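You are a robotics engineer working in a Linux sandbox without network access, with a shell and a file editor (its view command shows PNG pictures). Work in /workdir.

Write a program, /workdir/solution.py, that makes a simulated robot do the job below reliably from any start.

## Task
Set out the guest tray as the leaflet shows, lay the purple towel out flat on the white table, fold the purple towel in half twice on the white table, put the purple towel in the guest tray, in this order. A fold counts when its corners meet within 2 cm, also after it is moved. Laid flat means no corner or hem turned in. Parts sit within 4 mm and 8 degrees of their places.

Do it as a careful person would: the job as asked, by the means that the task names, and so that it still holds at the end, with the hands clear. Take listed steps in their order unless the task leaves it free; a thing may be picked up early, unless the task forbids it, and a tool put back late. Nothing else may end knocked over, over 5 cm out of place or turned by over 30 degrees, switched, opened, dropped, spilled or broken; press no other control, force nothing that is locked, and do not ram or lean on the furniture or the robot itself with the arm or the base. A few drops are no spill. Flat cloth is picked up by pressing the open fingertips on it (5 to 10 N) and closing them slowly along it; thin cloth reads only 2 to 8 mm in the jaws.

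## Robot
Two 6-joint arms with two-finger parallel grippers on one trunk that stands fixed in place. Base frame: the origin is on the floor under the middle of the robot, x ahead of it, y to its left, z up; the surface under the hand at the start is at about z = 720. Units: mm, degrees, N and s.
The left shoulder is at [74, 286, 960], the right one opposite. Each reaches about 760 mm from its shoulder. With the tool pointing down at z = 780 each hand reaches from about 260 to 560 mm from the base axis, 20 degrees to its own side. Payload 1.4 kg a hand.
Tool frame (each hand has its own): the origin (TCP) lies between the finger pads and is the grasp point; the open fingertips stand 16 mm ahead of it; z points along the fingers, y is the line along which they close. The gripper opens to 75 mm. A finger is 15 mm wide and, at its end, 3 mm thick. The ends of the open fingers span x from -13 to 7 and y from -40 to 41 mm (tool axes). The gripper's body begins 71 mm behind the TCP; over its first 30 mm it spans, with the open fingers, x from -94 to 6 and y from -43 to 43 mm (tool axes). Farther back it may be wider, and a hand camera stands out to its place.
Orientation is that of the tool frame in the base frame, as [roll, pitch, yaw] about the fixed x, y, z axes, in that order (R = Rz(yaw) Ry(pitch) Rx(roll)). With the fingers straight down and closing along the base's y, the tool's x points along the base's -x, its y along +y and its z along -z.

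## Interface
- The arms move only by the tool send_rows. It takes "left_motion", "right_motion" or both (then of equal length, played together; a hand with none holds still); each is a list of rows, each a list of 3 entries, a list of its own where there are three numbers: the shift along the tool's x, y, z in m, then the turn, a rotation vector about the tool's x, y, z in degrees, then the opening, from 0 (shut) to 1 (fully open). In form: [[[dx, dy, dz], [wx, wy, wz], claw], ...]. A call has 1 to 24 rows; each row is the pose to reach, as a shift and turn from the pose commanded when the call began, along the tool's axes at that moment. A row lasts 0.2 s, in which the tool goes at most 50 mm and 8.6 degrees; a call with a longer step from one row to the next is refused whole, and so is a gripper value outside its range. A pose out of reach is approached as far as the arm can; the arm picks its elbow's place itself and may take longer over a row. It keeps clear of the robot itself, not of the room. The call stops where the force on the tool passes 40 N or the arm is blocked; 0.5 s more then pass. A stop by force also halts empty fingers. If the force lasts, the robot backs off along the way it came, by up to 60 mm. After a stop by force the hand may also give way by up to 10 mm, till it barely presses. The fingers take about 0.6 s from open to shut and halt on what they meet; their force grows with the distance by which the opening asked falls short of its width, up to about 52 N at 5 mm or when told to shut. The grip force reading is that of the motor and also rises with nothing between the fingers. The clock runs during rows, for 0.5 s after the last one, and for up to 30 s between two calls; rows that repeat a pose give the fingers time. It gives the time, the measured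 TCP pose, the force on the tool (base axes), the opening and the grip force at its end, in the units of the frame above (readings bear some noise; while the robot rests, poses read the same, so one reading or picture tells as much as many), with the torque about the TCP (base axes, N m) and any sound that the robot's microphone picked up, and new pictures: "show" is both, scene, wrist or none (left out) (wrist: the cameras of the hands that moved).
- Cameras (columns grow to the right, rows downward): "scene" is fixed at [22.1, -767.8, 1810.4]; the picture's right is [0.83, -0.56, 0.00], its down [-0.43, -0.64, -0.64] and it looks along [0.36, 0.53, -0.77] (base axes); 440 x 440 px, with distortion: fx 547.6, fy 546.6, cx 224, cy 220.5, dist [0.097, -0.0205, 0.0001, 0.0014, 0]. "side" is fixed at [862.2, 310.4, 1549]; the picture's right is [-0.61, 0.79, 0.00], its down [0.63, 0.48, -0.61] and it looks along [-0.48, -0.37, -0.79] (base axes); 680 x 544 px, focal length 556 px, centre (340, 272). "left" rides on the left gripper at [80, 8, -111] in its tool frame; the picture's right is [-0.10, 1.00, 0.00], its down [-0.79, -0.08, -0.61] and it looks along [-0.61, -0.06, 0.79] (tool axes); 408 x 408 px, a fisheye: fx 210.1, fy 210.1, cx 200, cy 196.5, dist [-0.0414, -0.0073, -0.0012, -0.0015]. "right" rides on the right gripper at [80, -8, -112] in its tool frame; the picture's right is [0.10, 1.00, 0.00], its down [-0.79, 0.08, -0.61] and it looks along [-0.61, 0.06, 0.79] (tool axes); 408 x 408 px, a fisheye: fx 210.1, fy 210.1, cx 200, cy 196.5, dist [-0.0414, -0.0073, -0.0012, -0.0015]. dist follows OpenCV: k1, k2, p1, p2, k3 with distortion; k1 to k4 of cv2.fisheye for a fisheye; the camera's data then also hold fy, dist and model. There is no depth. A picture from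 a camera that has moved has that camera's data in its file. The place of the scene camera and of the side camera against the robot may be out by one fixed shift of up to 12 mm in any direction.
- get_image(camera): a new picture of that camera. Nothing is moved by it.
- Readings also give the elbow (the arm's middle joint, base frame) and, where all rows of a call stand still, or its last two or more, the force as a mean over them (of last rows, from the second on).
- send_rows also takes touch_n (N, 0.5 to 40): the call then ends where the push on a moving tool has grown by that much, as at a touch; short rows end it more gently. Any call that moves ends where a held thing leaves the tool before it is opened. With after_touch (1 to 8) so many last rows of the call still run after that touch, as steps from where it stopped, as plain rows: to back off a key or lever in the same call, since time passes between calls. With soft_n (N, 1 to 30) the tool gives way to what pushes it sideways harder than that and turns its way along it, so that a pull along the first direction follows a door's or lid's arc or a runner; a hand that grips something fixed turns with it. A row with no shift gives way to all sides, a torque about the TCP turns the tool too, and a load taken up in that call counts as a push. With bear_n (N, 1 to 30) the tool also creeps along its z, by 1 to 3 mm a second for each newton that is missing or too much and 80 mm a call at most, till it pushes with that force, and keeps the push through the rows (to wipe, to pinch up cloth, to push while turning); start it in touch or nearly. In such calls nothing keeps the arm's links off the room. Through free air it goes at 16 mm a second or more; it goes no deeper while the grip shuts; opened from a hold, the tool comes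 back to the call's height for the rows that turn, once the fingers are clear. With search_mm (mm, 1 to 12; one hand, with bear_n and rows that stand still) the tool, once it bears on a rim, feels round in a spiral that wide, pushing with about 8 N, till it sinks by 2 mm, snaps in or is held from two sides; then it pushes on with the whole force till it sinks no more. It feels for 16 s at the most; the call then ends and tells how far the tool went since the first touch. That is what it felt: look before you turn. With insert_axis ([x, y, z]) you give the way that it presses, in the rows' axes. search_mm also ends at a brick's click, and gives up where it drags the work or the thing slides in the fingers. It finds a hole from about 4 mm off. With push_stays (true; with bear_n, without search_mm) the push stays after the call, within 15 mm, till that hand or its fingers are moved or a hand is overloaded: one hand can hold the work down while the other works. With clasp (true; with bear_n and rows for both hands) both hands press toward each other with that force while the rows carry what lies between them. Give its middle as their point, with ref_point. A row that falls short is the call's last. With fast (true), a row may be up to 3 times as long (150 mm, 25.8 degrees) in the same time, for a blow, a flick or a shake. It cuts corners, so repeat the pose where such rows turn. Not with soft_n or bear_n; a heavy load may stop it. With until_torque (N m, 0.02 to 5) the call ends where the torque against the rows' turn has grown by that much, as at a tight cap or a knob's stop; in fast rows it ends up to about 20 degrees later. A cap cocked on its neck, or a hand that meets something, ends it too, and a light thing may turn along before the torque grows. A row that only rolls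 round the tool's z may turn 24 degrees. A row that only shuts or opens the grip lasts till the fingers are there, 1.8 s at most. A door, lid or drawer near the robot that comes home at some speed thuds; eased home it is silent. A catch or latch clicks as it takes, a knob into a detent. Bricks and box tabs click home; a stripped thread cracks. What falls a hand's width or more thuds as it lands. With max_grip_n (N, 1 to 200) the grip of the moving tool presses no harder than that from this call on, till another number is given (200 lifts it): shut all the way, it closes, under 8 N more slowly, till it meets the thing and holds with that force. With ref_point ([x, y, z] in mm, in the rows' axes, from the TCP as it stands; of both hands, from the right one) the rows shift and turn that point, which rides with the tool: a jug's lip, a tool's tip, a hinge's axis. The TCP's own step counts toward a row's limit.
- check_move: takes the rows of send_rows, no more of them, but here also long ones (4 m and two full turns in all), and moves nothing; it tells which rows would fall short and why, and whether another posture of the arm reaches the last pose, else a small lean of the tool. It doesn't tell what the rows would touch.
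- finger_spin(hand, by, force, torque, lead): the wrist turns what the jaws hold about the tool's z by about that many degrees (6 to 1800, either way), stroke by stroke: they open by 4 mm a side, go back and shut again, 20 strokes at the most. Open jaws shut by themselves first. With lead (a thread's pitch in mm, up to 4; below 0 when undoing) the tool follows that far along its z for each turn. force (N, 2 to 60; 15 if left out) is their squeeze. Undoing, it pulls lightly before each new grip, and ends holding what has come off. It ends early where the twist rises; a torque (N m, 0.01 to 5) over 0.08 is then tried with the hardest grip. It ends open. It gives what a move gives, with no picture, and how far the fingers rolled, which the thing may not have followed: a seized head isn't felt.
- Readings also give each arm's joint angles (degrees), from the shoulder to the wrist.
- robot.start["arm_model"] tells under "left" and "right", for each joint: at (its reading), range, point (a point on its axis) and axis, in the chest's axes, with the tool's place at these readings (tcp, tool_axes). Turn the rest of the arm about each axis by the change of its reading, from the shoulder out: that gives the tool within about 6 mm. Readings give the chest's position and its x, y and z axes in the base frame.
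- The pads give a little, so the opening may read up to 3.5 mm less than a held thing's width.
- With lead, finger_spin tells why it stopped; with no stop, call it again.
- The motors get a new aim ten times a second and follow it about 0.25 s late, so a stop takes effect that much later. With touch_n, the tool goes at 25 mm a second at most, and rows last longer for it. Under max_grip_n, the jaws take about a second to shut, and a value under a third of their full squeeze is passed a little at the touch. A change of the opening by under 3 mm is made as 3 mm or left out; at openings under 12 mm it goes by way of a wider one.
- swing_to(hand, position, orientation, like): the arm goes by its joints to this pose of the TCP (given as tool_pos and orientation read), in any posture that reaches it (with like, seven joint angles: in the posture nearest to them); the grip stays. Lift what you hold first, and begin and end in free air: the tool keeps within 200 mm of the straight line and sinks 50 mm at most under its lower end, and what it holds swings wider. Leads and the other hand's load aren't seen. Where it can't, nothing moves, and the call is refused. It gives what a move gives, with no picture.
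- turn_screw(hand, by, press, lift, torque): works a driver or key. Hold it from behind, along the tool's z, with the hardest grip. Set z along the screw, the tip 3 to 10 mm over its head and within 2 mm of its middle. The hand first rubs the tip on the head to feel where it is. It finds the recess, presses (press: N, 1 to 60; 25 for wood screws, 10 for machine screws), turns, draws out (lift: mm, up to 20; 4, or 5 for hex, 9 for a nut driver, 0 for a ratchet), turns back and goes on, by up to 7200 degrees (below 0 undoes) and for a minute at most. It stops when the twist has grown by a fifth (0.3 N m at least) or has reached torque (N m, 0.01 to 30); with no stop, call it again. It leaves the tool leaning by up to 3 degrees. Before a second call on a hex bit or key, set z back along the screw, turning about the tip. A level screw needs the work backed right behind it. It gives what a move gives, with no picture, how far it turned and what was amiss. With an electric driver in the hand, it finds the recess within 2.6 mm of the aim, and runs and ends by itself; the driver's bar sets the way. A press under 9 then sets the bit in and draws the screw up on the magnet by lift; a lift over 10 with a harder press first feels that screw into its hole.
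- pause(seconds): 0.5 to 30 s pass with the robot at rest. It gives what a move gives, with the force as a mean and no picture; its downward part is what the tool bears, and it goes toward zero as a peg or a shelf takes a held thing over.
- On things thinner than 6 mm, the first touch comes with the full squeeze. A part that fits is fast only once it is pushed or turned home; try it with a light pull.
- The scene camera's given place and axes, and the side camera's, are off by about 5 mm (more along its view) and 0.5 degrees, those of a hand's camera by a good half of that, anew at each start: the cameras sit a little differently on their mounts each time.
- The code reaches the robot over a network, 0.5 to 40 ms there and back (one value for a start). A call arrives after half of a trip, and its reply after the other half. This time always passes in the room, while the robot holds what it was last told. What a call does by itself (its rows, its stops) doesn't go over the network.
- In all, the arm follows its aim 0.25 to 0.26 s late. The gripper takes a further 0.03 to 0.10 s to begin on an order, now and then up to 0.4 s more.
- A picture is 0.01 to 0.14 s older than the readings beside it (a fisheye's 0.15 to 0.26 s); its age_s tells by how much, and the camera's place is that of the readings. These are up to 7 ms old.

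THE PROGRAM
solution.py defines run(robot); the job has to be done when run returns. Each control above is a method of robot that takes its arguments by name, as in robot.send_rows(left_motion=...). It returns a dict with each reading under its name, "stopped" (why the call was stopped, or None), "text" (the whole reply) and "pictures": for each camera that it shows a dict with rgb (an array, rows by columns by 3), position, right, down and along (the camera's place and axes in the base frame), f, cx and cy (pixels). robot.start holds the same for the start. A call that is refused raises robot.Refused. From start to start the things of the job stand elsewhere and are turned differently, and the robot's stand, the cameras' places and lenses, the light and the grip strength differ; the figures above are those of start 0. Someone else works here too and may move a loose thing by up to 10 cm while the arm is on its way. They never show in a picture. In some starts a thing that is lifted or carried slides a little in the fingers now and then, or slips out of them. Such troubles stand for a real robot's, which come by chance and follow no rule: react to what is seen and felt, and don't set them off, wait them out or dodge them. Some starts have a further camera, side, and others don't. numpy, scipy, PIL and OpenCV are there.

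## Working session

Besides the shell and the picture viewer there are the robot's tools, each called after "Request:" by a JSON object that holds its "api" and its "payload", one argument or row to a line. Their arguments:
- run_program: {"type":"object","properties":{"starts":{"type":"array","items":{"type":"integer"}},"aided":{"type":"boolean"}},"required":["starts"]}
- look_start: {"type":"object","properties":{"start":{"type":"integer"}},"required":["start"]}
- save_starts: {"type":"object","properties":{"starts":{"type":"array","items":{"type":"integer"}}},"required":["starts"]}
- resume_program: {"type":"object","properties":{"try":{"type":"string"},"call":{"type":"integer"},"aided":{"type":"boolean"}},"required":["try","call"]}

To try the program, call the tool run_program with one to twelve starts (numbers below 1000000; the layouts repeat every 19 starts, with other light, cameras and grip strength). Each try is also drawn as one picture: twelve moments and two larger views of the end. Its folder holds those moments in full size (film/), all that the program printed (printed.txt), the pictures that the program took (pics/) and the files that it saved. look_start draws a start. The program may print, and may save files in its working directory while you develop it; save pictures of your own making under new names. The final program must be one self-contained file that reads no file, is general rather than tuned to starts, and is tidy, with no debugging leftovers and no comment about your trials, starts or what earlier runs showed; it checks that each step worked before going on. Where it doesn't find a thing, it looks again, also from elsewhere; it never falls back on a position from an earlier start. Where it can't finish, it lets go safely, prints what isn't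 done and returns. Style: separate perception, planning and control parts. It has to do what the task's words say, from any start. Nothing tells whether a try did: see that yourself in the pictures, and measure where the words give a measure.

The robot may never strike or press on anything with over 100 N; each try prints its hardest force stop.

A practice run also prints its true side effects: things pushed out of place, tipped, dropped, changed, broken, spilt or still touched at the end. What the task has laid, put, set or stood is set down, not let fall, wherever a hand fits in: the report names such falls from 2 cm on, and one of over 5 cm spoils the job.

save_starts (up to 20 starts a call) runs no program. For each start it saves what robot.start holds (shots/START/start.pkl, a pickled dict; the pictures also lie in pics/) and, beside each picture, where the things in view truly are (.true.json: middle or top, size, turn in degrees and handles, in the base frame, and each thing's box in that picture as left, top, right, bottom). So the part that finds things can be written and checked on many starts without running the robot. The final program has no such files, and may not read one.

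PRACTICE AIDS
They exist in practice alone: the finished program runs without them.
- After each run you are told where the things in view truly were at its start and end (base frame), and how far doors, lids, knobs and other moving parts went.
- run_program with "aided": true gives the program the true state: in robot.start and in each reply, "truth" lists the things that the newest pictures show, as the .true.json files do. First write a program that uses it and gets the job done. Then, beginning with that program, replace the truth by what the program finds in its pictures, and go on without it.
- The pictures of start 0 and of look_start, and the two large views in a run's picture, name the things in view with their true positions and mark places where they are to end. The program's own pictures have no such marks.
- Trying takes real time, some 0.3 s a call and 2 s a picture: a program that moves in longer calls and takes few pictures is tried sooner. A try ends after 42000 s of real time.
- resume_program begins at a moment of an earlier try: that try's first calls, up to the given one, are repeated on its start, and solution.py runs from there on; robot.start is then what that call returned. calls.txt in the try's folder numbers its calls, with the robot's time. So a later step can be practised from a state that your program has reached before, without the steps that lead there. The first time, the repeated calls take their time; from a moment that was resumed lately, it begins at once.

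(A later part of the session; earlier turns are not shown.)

Request:
{"api": "run_program", "payload": {
  "starts": [0,1,4,6,15,8,10,14,18,12,2,3],
  "aided": true
}}

```text
start 0: the program ran to its end; ended at 643 s after 440 calls; force stops 0; side effects: none; picture: runs/031_start0/film.png
truly, at the start (base frame, mm): small shampoo bottle middle [465.0, -385.0, 770.0], turned -83.0 degrees; small conditioner bottle middle [530.0, -315.0, 770.0], turned -84.0 degrees; small body wash bottle middle [530.0, -385.0, 770.0], turned -97.0 degrees; small lotion bottle middle [465.0, -315.0, 770.0], turned -97.0 degrees; china soap dish middle [375.0, -323.0, 736.0], turned -88.0 degrees; guest soap middle [290.0, -395.0, 739.0], turned -92.0 degrees; cotton pad jar middle [387.0, -403.0, 756.0], turned -90.0 degrees; wooden jar lid middle [278.0, -320.0, 737.0], turned -88.0 degrees; purple towel middle [584.0, 277.0, 733.0], its own corners [[713.0, 147.0, 727.0], [669.0, 414.0, 723.0], [427.0, 391.0, 725.0], [495.0, 143.0, 723.0]], 53% lying open; white table top [615.0, -260.0, 720.0], turned -90.0 degrees; guest tray top [405.0, -55.0, 734.0], turned -90.0 degrees; green work board middle [395.0, -190.0, 724.0], turned -90.0 degrees; bamboo guest tray middle [405.0, -112.0, 741.0], turned -90.0 degrees; guest tray leaflet middle [755.0, -262.0, 853.0], turned -97.0 degrees
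truly, at the end (base frame, mm): small shampoo bottle middle [501.0, -172.0, 776.0], turned -29.0 degrees; small conditioner bottle middle [436.0, -173.0, 776.0], turned -46.0 degrees; small body wash bottle middle [372.0, -172.0, 776.0], turned 152.0 degrees; small lotion bottle middle [308.0, -173.0, 776.0], turned -17.0 degrees; china soap dish middle [341.0, -227.0, 742.0], turned -90.0 degrees; guest soap middle [339.0, -225.0, 750.0], turned -90.0 degrees; cotton pad jar middle [469.0, -226.0, 762.0], turned -159.0 degrees; wooden jar lid middle [469.0, -226.0, 792.0], turned -168.0 degrees; purple towel middle [584.0, 277.0, 733.0], its own corners [[713.0, 147.0, 727.0], [669.0, 414.0, 723.0], [427.0, 391.0, 725.0], [495.0, 143.0, 723.0]], 53% lying open; white table top [615.0, -260.0, 720.0], turned -90.0 degrees; guest tray top [405.0, -55.0, 734.0], turned -90.0 degrees; green work board middle [395.0, -190.0, 724.0], turned -90.0 degrees; bamboo guest tray middle [405.0, -112.0, 741.0], turned -90.0 degrees; guest tray leaflet middle [755.0, -262.0, 853.0], turned -97.0 degrees
Trying again: DROPPED shampoo bottle at 13/15.
Trying again: DROPPED body wash bottle at 15/22.
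Trying again: DROPPED soap dish at 6/11.
Trying again: the soap dish doesn't sit in its place.
Trying again: the soap dish doesn't sit in its place.
Trying again: the soap dish doesn't sit in its place.

start 1: the program ran to its end; ended at 651 s after 399 calls; force stops 0; side effects: none; picture: runs/031_start1/film.png
truly, at the start (base frame, mm): small shampoo bottle middle [420.0, -409.0, 770.0], turned 45.0 degrees; small conditioner bottle middle [495.0, -301.0, 770.0], turned 177.0 degrees; small body wash bottle middle [480.0, -385.0, 770.0], turned -97.0 degrees; small lotion bottle middle [396.0, -299.0, 770.0], turned -4.0 degrees; china soap dish middle [325.0, -323.0, 736.0], turned -88.0 degrees; guest soap middle [240.0, -395.0, 739.0], turned -92.0 degrees; cotton pad jar middle [337.0, -403.0, 756.0], turned -90.0 degrees; wooden jar lid middle [228.0, -320.0, 737.0], turned -88.0 degrees; purple towel middle [547.0, 276.0, 733.0], its own corners [[581.0, 96.0, 727.0], [695.0, 342.0, 723.0], [482.0, 459.0, 725.0], [399.0, 215.0, 723.0]], 54% lying open; white table top [565.0, -260.0, 720.0], turned -90.0 degrees; guest tray top [355.0, -55.0, 734.0], turned -90.0 degrees; bamboo guest tray middle [355.0, -112.0, 741.0], turned -90.0 degrees; green work board middle [345.0, -190.0, 724.0], turned -90.0 degrees; guest tray leaflet middle [648.0, -135.0, 853.0], turned -89.0 degrees
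truly, at the end (base frame, mm): small shampoo bottle middle [451.0, -171.0, 776.0], turned 163.0 degrees; small conditioner bottle middle [388.0, -171.0, 776.0], turned 60.0 degrees; small body wash bottle middle [323.0, -171.0, 776.0], turned 56.0 degrees; small lotion bottle middle [260.0, -171.0, 776.0], turned 98.0 degrees; china soap dish middle [306.0, -274.0, 753.0], turned -90.0 degrees; guest soap middle [240.0, -395.0, 739.0], turned -92.0 degrees; cotton pad jar middle [337.0, -403.0, 756.0], turned -90.0 degrees; wooden jar lid middle [378.0, -491.0, 729.0], turned -177.0 degrees; purple towel middle [547.0, 276.0, 733.0], its own corners [[581.0, 96.0, 727.0], [695.0, 342.0, 723.0], [482.0, 459.0, 725.0], [399.0, 215.0, 723.0]], 54% lying open; white table top [565.0, -260.0, 720.0], turned -90.0 degrees; guest tray top [356.0, -53.0, 734.0], turned -90.0 degrees; green work board middle [345.0, -189.0, 724.0], turned -90.0 degrees; bamboo guest tray middle [356.0, -110.0, 741.0], turned -90.0 degrees; guest tray leaflet middle [648.0, -135.0, 853.0], turned -89.0 degrees
Trying again: DROPPED conditioner bottle at 6/12.
Trying again: the conditioner bottle has slipped out of the fingers.
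Trying again: the conditioner bottle doesn't go into its place.
Trying again: DROPPED lotion bottle at 17/33.
Trying again: DROPPED soap dish at 9/11.
Trying again: the fingers have no room at the soap dish.
Trying again: the fingers have no room at the soap dish.
Trying again: the fingers have no room at the soap dish.
failed, see out.txt

start 4: the program ran to its end; ended at 302 s after 160 calls; force stops 0; side effects: none; picture: runs/031_start4/film.png
truly, at the start (base frame, mm): small shampoo bottle middle [416.0, -413.0, 770.0], turned -79.0 degrees; small conditioner bottle middle [493.0, -369.0, 770.0], turned -118.0 degrees; small body wash bottle middle [480.0, -435.0, 770.0], turned -97.0 degrees; small lotion bottle middle [415.0, -365.0, 770.0], turned -97.0 degrees; china soap dish middle [325.0, -373.0, 736.0], turned -88.0 degrees; guest soap middle [240.0, -445.0, 739.0], turned -92.0 degrees; cotton pad jar middle [337.0, -453.0, 756.0], turned -90.0 degrees; wooden jar lid middle [228.0, -370.0, 737.0], turned -88.0 degrees; purple towel middle [539.0, 226.0, 733.0], its own corners [[567.0, 45.0, 727.0], [689.0, 288.0, 723.0], [479.0, 411.0, 725.0], [389.0, 170.0, 723.0]], 54% lying open; white table top [565.0, -310.0, 720.0], turned -90.0 degrees; guest tray top [355.0, -105.0, 734.0], turned -90.0 degrees; bamboo guest tray middle [355.0, -162.0, 741.0], turned -90.0 degrees; green work board middle [345.0, -240.0, 724.0], turned -90.0 degrees
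truly, at the end (base frame, mm): small shampoo bottle middle [451.0, -223.0, 776.0], turned 19.0 degrees; small conditioner bottle middle [387.0, -223.0, 776.0], turned 169.0 degrees; small body wash bottle middle [382.0, -49.0, 749.0], turned -128.0 degrees; small lotion bottle middle [415.0, -365.0, 770.0], turned -97.0 degrees; china soap dish middle [325.0, -373.0, 736.0], turned -88.0 degrees; guest soap middle [240.0, -445.0, 739.0], turned -92.0 degrees; cotton pad jar middle [337.0, -453.0, 756.0], turned -90.0 degrees; wooden jar lid middle [228.0, -370.0, 737.0], turned -88.0 degrees; purple towel middle [539.0, 226.0, 733.0], its own corners [[567.0, 45.0, 727.0], [689.0, 288.0, 723.0], [479.0, 411.0, 725.0], [389.0, 170.0, 723.0]], 54% lying open; white table top [565.0, -310.0, 720.0], turned -90.0 degrees; guest tray top [355.0, -105.0, 734.0], turned -90.0 degrees; green work board middle [345.0, -240.0, 724.0], turned -90.0 degrees; bamboo guest tray middle [355.0, -162.0, 741.0], turned -90.0 degrees; guest tray leaflet middle [692.0, -210.0, 853.0], turned -85.0 degrees
Trying again: DROPPED shampoo bottle at 11/14.
Trying again: DROPPED body wash bottle at 30/31.
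Trying again: the fingers have no room at the body wash bottle.
Trying again: the fingers have no room at the body wash bottle.
Trying again: the fingers have no room at the body wash bottle.
Trying again: the fingers have no room at the body wash bottle.
Trying again: the fingers have no room at the body wash bottle.
Trying again: the fingers have no room at the body wash bottle.
failed, see out.txt

start 6: the program ran to its end; ended at 560 s after 435 calls; force stops 0; side effects: none; picture: runs/031_start6/film.png
truly, at the start (base frame, mm): small shampoo bottle middle [419.0, -410.0, 770.0], turned 89.0 degrees; small conditioner bottle middle [480.0, -365.0, 770.0], turned -84.0 degrees; small body wash bottle middle [480.0, -435.0, 770.0], turned -97.0 degrees; small lotion bottle middle [415.0, -365.0, 770.0], turned -97.0 degrees; china soap dish middle [325.0, -373.0, 736.0], turned -88.0 degrees; guest soap middle [240.0, -445.0, 739.0], turned -92.0 degrees; cotton pad jar middle [352.0, -469.0, 756.0], turned -22.0 degrees; wooden jar lid middle [228.0, -370.0, 737.0], turned -88.0 degrees; purple towel middle [524.0, 222.0, 733.0], its own corners [[579.0, 47.0, 727.0], [663.0, 305.0, 723.0], [438.0, 396.0, 725.0], [384.0, 144.0, 723.0]], 54% lying open; white table top [565.0, -310.0, 720.0], turned -90.0 degrees; guest tray top [355.0, -105.0, 734.0], turned -90.0 degrees; green work board middle [345.0, -240.0, 724.0], turned -90.0 degrees; bamboo guest tray middle [355.0, -162.0, 741.0], turned -90.0 degrees; guest tray leaflet middle [678.0, -303.0, 853.0], turned -97.0 degrees
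truly, at the end (base frame, mm): small shampoo bottle middle [451.0, -222.0, 776.0], turned -68.0 degrees; small conditioner bottle middle [387.0, -224.0, 776.0], turned 103.0 degrees; small body wash bottle middle [322.0, -223.0, 776.0], turned -163.0 degrees; small lotion bottle middle [258.0, -223.0, 776.0], turned -104.0 degrees; china soap dish middle [314.0, -277.0, 747.0], turned -94.0 degrees; guest soap middle [240.0, -445.0, 739.0], turned -92.0 degrees; cotton pad jar middle [352.0, -469.0, 756.0], turned -22.0 degrees; wooden jar lid middle [228.0, -370.0, 737.0], turned -88.0 degrees; purple towel middle [524.0, 222.0, 733.0], its own corners [[579.0, 47.0, 727.0], [663.0, 305.0, 723.0], [438.0, 396.0, 725.0], [384.0, 144.0, 723.0]], 54% lying open; white table top [565.0, -310.0, 720.0], turned -90.0 degrees; guest tray top [355.0, -105.0, 734.0], turned -90.0 degrees; green work board middle [345.0, -240.0, 724.0], turned -90.0 degrees; bamboo guest tray middle [355.0, -162.0, 741.0], turned -90.0 degrees; guest tray leaflet middle [678.0, -303.0, 853.0], turned -97.0 degrees
Trying again: DROPPED shampoo bottle at 15/33.
Trying again: the body wash bottle has slipped out of the fingers.
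Trying again: the soap dish doesn't sit in its place.
Trying again: the soap dish has slipped out of the fingers.
Trying again: the fingers met something at the soap dish.
Trying again: the soap dish isn't where it was.
Trying again: the soap dish isn't where it was.
Trying again: the soap dish isn't where it was.
failed, see out.txt

start 15: the program ran to its end; ended at 460 s after 302 calls; force stops 0; side effects: none; picture: runs/031_start15/film.png
truly, at the start (base frame, mm): small shampoo bottle middle [465.0, -485.0, 770.0], turned -83.0 degrees; small conditioner bottle middle [536.0, -403.0, 770.0], turned 105.0 degrees; small body wash bottle middle [531.0, -505.0, 770.0], turned 138.0 degrees; small lotion bottle middle [448.0, -434.0, 770.0], turned -6.0 degrees; china soap dish middle [375.0, -423.0, 736.0], turned -88.0 degrees; guest soap middle [290.0, -495.0, 739.0], turned -92.0 degrees; cotton pad jar middle [387.0, -503.0, 756.0], turned -90.0 degrees; wooden jar lid middle [278.0, -420.0, 737.0], turned -88.0 degrees; purple towel middle [588.0, 177.0, 733.0], its own corners [[658.0, 8.0, 727.0], [719.0, 272.0, 723.0], [486.0, 343.0, 725.0], [455.0, 87.0, 723.0]], 54% lying open; white table top [615.0, -360.0, 720.0], turned -90.0 degrees; guest tray top [405.0, -155.0, 734.0], turned -90.0 degrees; bamboo guest tray middle [405.0, -212.0, 741.0], turned -90.0 degrees; green work board middle [395.0, -290.0, 724.0], turned -90.0 degrees
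truly, at the end (base frame, mm): small shampoo bottle middle [500.0, -273.0, 776.0], turned -130.0 degrees; small conditioner bottle middle [437.0, -274.0, 776.0], turned 104.0 degrees; small body wash bottle middle [372.0, -273.0, 776.0], turned -133.0 degrees; small lotion bottle middle [309.0, -273.0, 776.0], turned 157.0 degrees; china soap dish middle [342.0, -326.0, 742.0], turned -90.0 degrees; guest soap middle [341.0, -323.0, 750.0], turned -90.0 degrees; cotton pad jar middle [469.0, -325.0, 762.0], turned -146.0 degrees; wooden jar lid middle [353.0, -386.0, 745.0], turned -114.0 degrees; purple towel middle [588.0, 177.0, 733.0], its own corners [[658.0, 8.0, 727.0], [719.0, 272.0, 723.0], [486.0, 343.0, 725.0], [455.0, 87.0, 723.0]], 54% lying open; white table top [615.0, -360.0, 720.0], turned -90.0 degrees; guest tray top [405.0, -155.0, 734.0], turned -90.0 degrees; green work board middle [395.0, -290.0, 724.0], turned -90.0 degrees; bamboo guest tray middle [405.0, -212.0, 741.0], turned -90.0 degrees; guest tray leaflet middle [736.0, -355.0, 853.0], turned -75.0 degrees
Trying again: DROPPED conditioner bottle at 21/22.
Trying again: DROPPED lotion bottle at 17/24.
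Trying again: DROPPED lid at 9/12.
Trying again: the lid isn't where it was.
Trying again: the lid isn't where it was.
Trying again: the lid isn't where it was.
Trying again: the lid isn't where it was.
Trying again: the lid isn't where it was.
failed, see out.txt

start 8: the program ran to its end; ended at 613 s after 402 calls; force stops 0; side effects: none; picture: runs/031_start8/film.png
truly, at the start (base frame, mm): small shampoo bottle middle [415.0, -435.0, 770.0], turned -83.0 degrees; small conditioner bottle middle [480.0, -365.0, 770.0], turned -84.0 degrees; small body wash bottle middle [480.0, -435.0, 770.0], turned -97.0 degrees; small lotion bottle middle [415.0, -365.0, 770.0], turned -97.0 degrees; china soap dish middle [325.0, -373.0, 736.0], turned -88.0 degrees; guest soap middle [266.0, -464.0, 739.0], turned 86.0 degrees; cotton pad jar middle [337.0, -453.0, 756.0], turned -90.0 degrees; wooden jar lid middle [228.0, -370.0, 737.0], turned -88.0 degrees; purple towel middle [510.0, 218.0, 733.0], its own corners [[566.0, 43.0, 727.0], [649.0, 301.0, 723.0], [423.0, 392.0, 725.0], [370.0, 139.0, 723.0]], 54% lying open; white table top [565.0, -310.0, 720.0], turned -90.0 degrees; guest tray top [355.0, -105.0, 734.0], turned -90.0 degrees; green work board middle [345.0, -240.0, 724.0], turned -90.0 degrees; bamboo guest tray middle [355.0, -162.0, 741.0], turned -90.0 degrees; guest tray leaflet middle [675.0, -307.0, 853.0], turned -103.0 degrees
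truly, at the end (base frame, mm): small shampoo bottle middle [450.0, -223.0, 776.0], turned -94.0 degrees; small conditioner bottle middle [386.0, -223.0, 776.0], turned -85.0 degrees; small body wash bottle middle [322.0, -223.0, 776.0], turned -34.0 degrees; small lotion bottle middle [258.0, -223.0, 776.0], turned 155.0 degrees; china soap dish middle [292.0, -275.0, 742.0], turned -90.0 degrees; guest soap middle [289.0, -273.0, 750.0], turned 91.0 degrees; cotton pad jar middle [419.0, -275.0, 762.0], turned -136.0 degrees; wooden jar lid middle [420.0, -275.0, 792.0], turned 139.0 degrees; purple towel middle [510.0, 218.0, 733.0], its own corners [[566.0, 43.0, 727.0], [649.0, 301.0, 723.0], [423.0, 392.0, 725.0], [370.0, 139.0, 723.0]], 54% lying open; white table top [565.0, -310.0, 720.0], turned -90.0 degrees; guest tray top [355.0, -105.0, 734.0], turned -90.0 degrees; green work board middle [345.0, -240.0, 724.0], turned -90.0 degrees; bamboo guest tray middle [355.0, -162.0, 741.0], turned -90.0 degrees; guest tray leaflet middle [675.0, -307.0, 853.0], turned -103.0 degrees
Trying again: DROPPED shampoo bottle at 11/15.
Trying again: DROPPED body wash bottle at 6/16.
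Trying again: a move of the right hand ended early (stopped in row 5 (right hand): the arm was blocked; the commanded pose is now the measured one).
Trying again: DROPPED soap dish at 3/11.
Trying again: the soap dish doesn't sit in its place.

start 10: the program ran to its end; ended at 564 s after 395 calls; force stops 0; side effects: none; picture: runs/031_start10/film.png
truly, at the start (base frame, mm): small shampoo bottle middle [421.0, -505.0, 770.0], turned -33.0 degrees; small conditioner bottle middle [480.0, -415.0, 770.0], turned -84.0 degrees; small body wash bottle middle [480.0, -485.0, 770.0], turned -97.0 degrees; small lotion bottle middle [415.0, -415.0, 770.0], turned -97.0 degrees; china soap dish middle [325.0, -423.0, 736.0], turned -88.0 degrees; guest soap middle [240.0, -495.0, 739.0], turned -92.0 degrees; cotton pad jar middle [337.0, -503.0, 756.0], turned -90.0 degrees; wooden jar lid middle [228.0, -420.0, 737.0], turned -88.0 degrees; purple towel middle [490.0, 188.0, 733.0], its own corners [[517.0, 7.0, 727.0], [640.0, 249.0, 723.0], [431.0, 374.0, 725.0], [340.0, 132.0, 723.0]], 54% lying open; white table top [565.0, -360.0, 720.0], turned -90.0 degrees; guest tray top [355.0, -155.0, 734.0], turned -90.0 degrees; green work board middle [345.0, -290.0, 724.0], turned -90.0 degrees; bamboo guest tray middle [355.0, -212.0, 741.0], turned -90.0 degrees; guest tray leaflet middle [639.0, -300.0, 853.0], turned -88.0 degrees
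truly, at the end (base frame, mm): small shampoo bottle middle [452.0, -271.0, 776.0], turned -98.0 degrees; small conditioner bottle middle [387.0, -272.0, 776.0], turned -151.0 degrees; small body wash bottle middle [323.0, -272.0, 776.0], turned -160.0 degrees; small lotion bottle middle [259.0, -273.0, 776.0], turned -82.0 degrees; china soap dish middle [291.0, -325.0, 742.0], turned -90.0 degrees; guest soap middle [240.0, -496.0, 739.0], turned -92.0 degrees; cotton pad jar middle [337.0, -503.0, 756.0], turned -90.0 degrees; wooden jar lid middle [228.0, -420.0, 737.0], turned -88.0 degrees; purple towel middle [490.0, 188.0, 733.0], its own corners [[517.0, 7.0, 727.0], [640.0, 249.0, 723.0], [431.0, 374.0, 725.0], [340.0, 132.0, 723.0]], 54% lying open; white table top [565.0, -360.0, 720.0], turned -90.0 degrees; guest tray top [356.0, -154.0, 734.0], turned -90.0 degrees; green work board middle [345.0, -290.0, 724.0], turned -90.0 degrees; bamboo guest tray middle [356.0, -211.0, 741.0], turned -90.0 degrees; guest tray leaflet middle [639.0, -300.0, 853.0], turned -88.0 degrees
Trying again: DROPPED shampoo bottle at 12/15.
Trying again: DROPPED body wash bottle at 17/17.
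Trying again: the soap dish doesn't sit in its place.
Trying again: the soap dish doesn't sit in its place.
Trying again: the soap dish doesn't sit in its place.
Trying again: the soap dish doesn't sit in its place.
Trying again: the soap dish doesn't sit in its place.
Trying again: DROPPED soap at 4/14.
failed, see out.txt

start 14: the program ran to its end; ended at 571 s after 396 calls; force stops 0; side effects: none; picture: runs/031_start14/film.png
truly, at the start (base frame, mm): small shampoo bottle middle [415.0, -435.0, 770.0], turned -83.0 degrees; small conditioner bottle middle [473.0, -402.0, 770.0], turned 173.0 degrees; small body wash bottle middle [472.0, -470.0, 770.0], turned -104.0 degrees; small lotion bottle middle [415.0, -365.0, 770.0], turned -97.0 degrees; china soap dish middle [325.0, -373.0, 736.0], turned -88.0 degrees; guest soap middle [258.0, -442.0, 739.0], turned 81.0 degrees; cotton pad jar middle [337.0, -453.0, 756.0], turned -90.0 degrees; wooden jar lid middle [228.0, -370.0, 737.0], turned -88.0 degrees; purple towel middle [519.0, 215.0, 733.0], its own corners [[580.0, 42.0, 727.0], [655.0, 303.0, 723.0], [426.0, 386.0, 725.0], [382.0, 131.0, 723.0]], 54% lying open; white table top [565.0, -310.0, 720.0], turned -90.0 degrees; guest tray top [355.0, -105.0, 734.0], turned -90.0 degrees; bamboo guest tray middle [355.0, -162.0, 741.0], turned -90.0 degrees; green work board middle [345.0, -240.0, 724.0], turned -90.0 degrees
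truly, at the end (base frame, mm): small shampoo bottle middle [450.0, -223.0, 776.0], turned 53.0 degrees; small conditioner bottle middle [386.0, -223.0, 776.0], turned -97.0 degrees; small body wash bottle middle [322.0, -222.0, 776.0], turned 79.0 degrees; small lotion bottle middle [258.0, -222.0, 776.0], turned -79.0 degrees; china soap dish middle [291.0, -274.0, 742.0], turned -90.0 degrees; guest soap middle [287.0, -273.0, 750.0], turned 90.0 degrees; cotton pad jar middle [417.0, -275.0, 762.0], turned -134.0 degrees; wooden jar lid middle [417.0, -276.0, 792.0], turned -122.0 degrees; purple towel middle [519.0, 215.0, 733.0], its own corners [[580.0, 42.0, 727.0], [655.0, 303.0, 723.0], [426.0, 386.0, 725.0], [382.0, 131.0, 723.0]], 54% lying open; white table top [565.0, -310.0, 720.0], turned -90.0 degrees; guest tray top [355.0, -104.0, 734.0], turned -90.0 degrees; green work board middle [345.0, -240.0, 724.0], turned -90.0 degrees; bamboo guest tray middle [354.0, -161.0, 741.0], turned -90.0 degrees; guest tray leaflet middle [674.0, -218.0, 853.0], turned -103.0 degrees
Trying again: DROPPED shampoo bottle at 5/28.
Trying again: DROPPED body wash bottle at 15/17.
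Trying again: the soap dish doesn't sit in its place.
Trying again: the soap dish doesn't sit in its place.
Trying again: the soap dish doesn't sit in its place.
Trying again: the fingers met something at the lid.
Trying again: DROPPED lid at 8/12.

start 18: the program ran to its end; ended at 339 s after 162 calls; force stops 0; side effects: none; picture: runs/031_start18/film.png
truly, at the start (base frame, mm): small shampoo bottle middle [428.0, -343.0, 770.0], turned 45.0 degrees; small conditioner bottle middle [480.0, -265.0, 770.0], turned -84.0 degrees; small body wash bottle middle [491.0, -368.0, 770.0], turned 47.0 degrees; small lotion bottle middle [415.0, -265.0, 770.0], turned -97.0 degrees; china soap dish middle [325.0, -273.0, 736.0], turned -88.0 degrees; guest soap middle [272.0, -354.0, 739.0], turned -6.0 degrees; cotton pad jar middle [337.0, -353.0, 756.0], turned -90.0 degrees; wooden jar lid middle [228.0, -270.0, 737.0], turned -88.0 degrees; purple towel middle [481.0, 336.0, 733.0], its own corners [[573.0, 177.0, 727.0], [598.0, 447.0, 723.0], [358.0, 486.0, 725.0], [362.0, 228.0, 723.0]], 53% lying open; white table top [565.0, -210.0, 720.0], turned -90.0 degrees; guest tray top [355.0, -5.0, 734.0], turned -90.0 degrees; bamboo guest tray middle [355.0, -62.0, 741.0], turned -90.0 degrees; green work board middle [345.0, -140.0, 724.0], turned -90.0 degrees; guest tray leaflet middle [646.0, -248.0, 853.0], turned -88.0 degrees
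truly, at the end (base frame, mm): small shampoo bottle middle [451.0, -123.0, 776.0], turned 8.0 degrees; small conditioner bottle middle [386.0, -123.0, 776.0], turned 6.0 degrees; small body wash bottle middle [535.0, -286.0, 736.0], turned 2.0 degrees; small lotion bottle middle [415.0, -265.0, 770.0], turned -97.0 degrees; china soap dish middle [325.0, -273.0, 736.0], turned -88.0 degrees; guest soap middle [272.0, -354.0, 739.0], turned -6.0 degrees; cotton pad jar middle [337.0, -353.0, 756.0], turned -90.0 degrees; wooden jar lid middle [228.0, -270.0, 737.0], turned -88.0 degrees; purple towel middle [481.0, 336.0, 733.0], its own corners [[573.0, 177.0, 727.0], [598.0, 447.0, 723.0], [358.0, 486.0, 725.0], [362.0, 228.0, 723.0]], 53% lying open; white table top [565.0, -210.0, 720.0], turned -90.0 degrees; guest tray top [355.0, -5.0, 734.0], turned -90.0 degrees; green work board middle [345.0, -140.0, 724.0], turned -90.0 degrees; bamboo guest tray middle [355.0, -62.0, 741.0], turned -90.0 degrees; guest tray leaflet middle [647.0, -248.0, 853.0], turned -88.0 degrees
Trying again: DROPPED shampoo bottle at 17/19.
Trying again: DROPPED body wash bottle at 14/34.
Trying again: the fingers have no room at the body wash bottle.
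Trying again: the fingers have no room at the body wash bottle.
Trying again: the fingers have no room at the body wash bottle.
Trying again: the fingers have no room at the body wash bottle.
Trying again: the fingers have no room at the body wash bottle.
Trying again: the fingers have no room at the body wash bottle.
failed, see out.txt

start 12: the program ran to its end; ended at 655 s after 433 calls; force stops 0; side effects: none; picture: runs/031_start12/film.png
truly, at the start (base frame, mm): small shampoo bottle middle [407.0, -429.0, 770.0], turned -24.0 degrees; small conditioner bottle middle [475.0, -351.0, 770.0], turned 54.0 degrees; small body wash bottle middle [480.0, -435.0, 770.0], turned -97.0 degrees; small lotion bottle middle [415.0, -365.0, 770.0], turned -97.0 degrees; china soap dish middle [325.0, -373.0, 736.0], turned -88.0 degrees; guest soap middle [240.0, -445.0, 739.0], turned -92.0 degrees; cotton pad jar middle [337.0, -453.0, 756.0], turned -90.0 degrees; wooden jar lid middle [228.0, -370.0, 737.0], turned -88.0 degrees; purple towel middle [529.0, 217.0, 733.0], its own corners [[585.0, 42.0, 727.0], [668.0, 300.0, 723.0], [442.0, 391.0, 725.0], [389.0, 138.0, 723.0]], 54% lying open; white table top [565.0, -310.0, 720.0], turned -90.0 degrees; guest tray top [355.0, -105.0, 734.0], turned -90.0 degrees; bamboo guest tray middle [355.0, -162.0, 741.0], turned -90.0 degrees; green work board middle [345.0, -240.0, 724.0], turned -90.0 degrees
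truly, at the end (base frame, mm): small shampoo bottle middle [451.0, -223.0, 776.0], turned 23.0 degrees; small conditioner bottle middle [387.0, -223.0, 776.0], turned -148.0 degrees; small body wash bottle middle [323.0, -223.0, 776.0], turned 38.0 degrees; small lotion bottle middle [259.0, -223.0, 776.0], turned 128.0 degrees; china soap dish middle [291.0, -275.0, 742.0], turned -90.0 degrees; guest soap middle [290.0, -273.0, 750.0], turned -90.0 degrees; cotton pad jar middle [418.0, -275.0, 762.0], turned -146.0 degrees; wooden jar lid middle [418.0, -275.0, 792.0], turned 145.0 degrees; purple towel middle [529.0, 217.0, 733.0], its own corners [[585.0, 42.0, 727.0], [668.0, 300.0, 723.0], [442.0, 391.0, 725.0], [389.0, 138.0, 723.0]], 54% lying open; white table top [565.0, -310.0, 720.0], turned -90.0 degrees; guest tray top [355.0, -105.0, 734.0], turned -90.0 degrees; green work board middle [345.0, -240.0, 724.0], turned -90.0 degrees; bamboo guest tray middle [355.0, -162.0, 741.0], turned -90.0 degrees; guest tray leaflet middle [651.0, -344.0, 853.0], turned -91.0 degrees
Trying again: DROPPED shampoo bottle at 16/25.
Trying again: DROPPED body wash bottle at 4/13.
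Trying again: the soap dish doesn't sit in its place.
Trying again: DROPPED jar at 14/14.
Trying again: the fingers met something at the lid.

start 2: the program ran to its end; ended at 448 s after 290 calls; force stops 0; side effects: none; picture: runs/031_start2/film.png
truly, at the start (base frame, mm): small shampoo bottle middle [415.0, -435.0, 770.0], turned -83.0 degrees; small conditioner bottle middle [488.0, -356.0, 770.0], turned -94.0 degrees; small body wash bottle middle [480.0, -435.0, 770.0], turned -97.0 degrees; small lotion bottle middle [415.0, -365.0, 770.0], turned -97.0 degrees; china soap dish middle [325.0, -373.0, 736.0], turned -88.0 degrees; guest soap middle [240.0, -445.0, 739.0], turned -92.0 degrees; cotton pad jar middle [354.0, -460.0, 756.0], turned -68.0 degrees; wooden jar lid middle [228.0, -370.0, 737.0], turned -88.0 degrees; purple towel middle [569.0, 234.0, 733.0], its own corners [[618.0, 57.0, 727.0], [711.0, 312.0, 723.0], [489.0, 411.0, 725.0], [426.0, 160.0, 723.0]], 54% lying open; white table top [565.0, -310.0, 720.0], turned -90.0 degrees; guest tray top [355.0, -105.0, 734.0], turned -90.0 degrees; bamboo guest tray middle [355.0, -162.0, 741.0], turned -90.0 degrees; green work board middle [345.0, -240.0, 724.0], turned -90.0 degrees
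truly, at the end (base frame, mm): small shampoo bottle middle [450.0, -223.0, 776.0], turned 78.0 degrees; small conditioner bottle middle [386.0, -223.0, 776.0], turned -172.0 degrees; small body wash bottle middle [322.0, -223.0, 776.0], turned -33.0 degrees; small lotion bottle middle [259.0, -223.0, 776.0], turned -95.0 degrees; china soap dish middle [290.0, -275.0, 742.0], turned -90.0 degrees; guest soap middle [290.0, -274.0, 750.0], turned -90.0 degrees; cotton pad jar middle [418.0, -275.0, 762.0], turned -114.0 degrees; wooden jar lid middle [417.0, -275.0, 792.0], turned 146.0 degrees; purple towel middle [569.0, 234.0, 733.0], its own corners [[618.0, 57.0, 727.0], [711.0, 312.0, 723.0], [489.0, 411.0, 725.0], [426.0, 160.0, 723.0]], 54% lying open; white table top [565.0, -310.0, 720.0], turned -90.0 degrees; guest tray top [355.0, -105.0, 734.0], turned -90.0 degrees; green work board middle [345.0, -240.0, 724.0], turned -90.0 degrees; bamboo guest tray middle [355.0, -162.0, 741.0], turned -90.0 degrees; guest tray leaflet middle [666.0, -341.0, 853.0], turned -91.0 degrees
Trying again: DROPPED shampoo bottle at 18/21.
Trying again: DROPPED body wash bottle at 5/17.
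Trying again: the soap dish isn't where it was.
Trying again: DROPPED soap at 2/14.

start 3: the program ran to its end; ended at 552 s after 391 calls; force stops 0; side effects: none; picture: runs/031_start3/film.png
truly, at the start (base frame, mm): small shampoo bottle middle [415.0, -535.0, 770.0], turned -83.0 degrees; small conditioner bottle middle [472.0, -473.0, 770.0], turned -117.0 degrees; small body wash bottle middle [494.0, -548.0, 770.0], turned 58.0 degrees; small lotion bottle middle [415.0, -465.0, 770.0], turned -97.0 degrees; china soap dish middle [325.0, -473.0, 736.0], turned -88.0 degrees; guest soap middle [240.0, -545.0, 739.0], turned -92.0 degrees; cotton pad jar middle [308.0, -548.0, 756.0], turned 90.0 degrees; wooden jar lid middle [228.0, -470.0, 737.0], turned -88.0 degrees; purple towel middle [564.0, 101.0, 733.0], its own corners [[630.0, -70.0, 727.0], [698.0, 193.0, 723.0], [467.0, 269.0, 725.0], [429.0, 14.0, 723.0]], 54% lying open; white table top [565.0, -410.0, 720.0], turned -90.0 degrees; guest tray top [355.0, -205.0, 734.0], turned -90.0 degrees; bamboo guest tray middle [355.0, -262.0, 741.0], turned -90.0 degrees; green work board middle [345.0, -340.0, 724.0], turned -90.0 degrees
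truly, at the end (base frame, mm): small shampoo bottle middle [451.0, -323.0, 776.0], turned 10.0 degrees; small conditioner bottle middle [387.0, -323.0, 776.0], turned 116.0 degrees; small body wash bottle middle [323.0, -323.0, 776.0], turned -19.0 degrees; small lotion bottle middle [259.0, -322.0, 776.0], turned -158.0 degrees; china soap dish middle [292.0, -376.0, 742.0], turned -90.0 degrees; guest soap middle [290.0, -374.0, 750.0], turned -90.0 degrees; cotton pad jar middle [418.0, -375.0, 762.0], turned 60.0 degrees; wooden jar lid middle [418.0, -375.0, 792.0], turned -99.0 degrees; purple towel middle [564.0, 101.0, 733.0], its own corners [[630.0, -70.0, 727.0], [698.0, 193.0, 723.0], [467.0, 269.0, 725.0], [429.0, 14.0, 723.0]], 54% lying open; white table top [565.0, -410.0, 720.0], turned -90.0 degrees; guest tray top [355.0, -205.0, 734.0], turned -90.0 degrees; green work board middle [345.0, -340.0, 724.0], turned -90.0 degrees; bamboo guest tray middle [355.0, -262.0, 741.0], turned -90.0 degrees; guest tray leaflet middle [680.0, -424.0, 853.0], turned -94.0 degrees
Trying again: DROPPED conditioner bottle at 15/18.
Trying again: DROPPED lotion bottle at 2/19.
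Trying again: the soap dish doesn't sit in its place.
Trying again: the soap dish doesn't sit in its place.
Trying again: DROPPED soap at 3/14.
```

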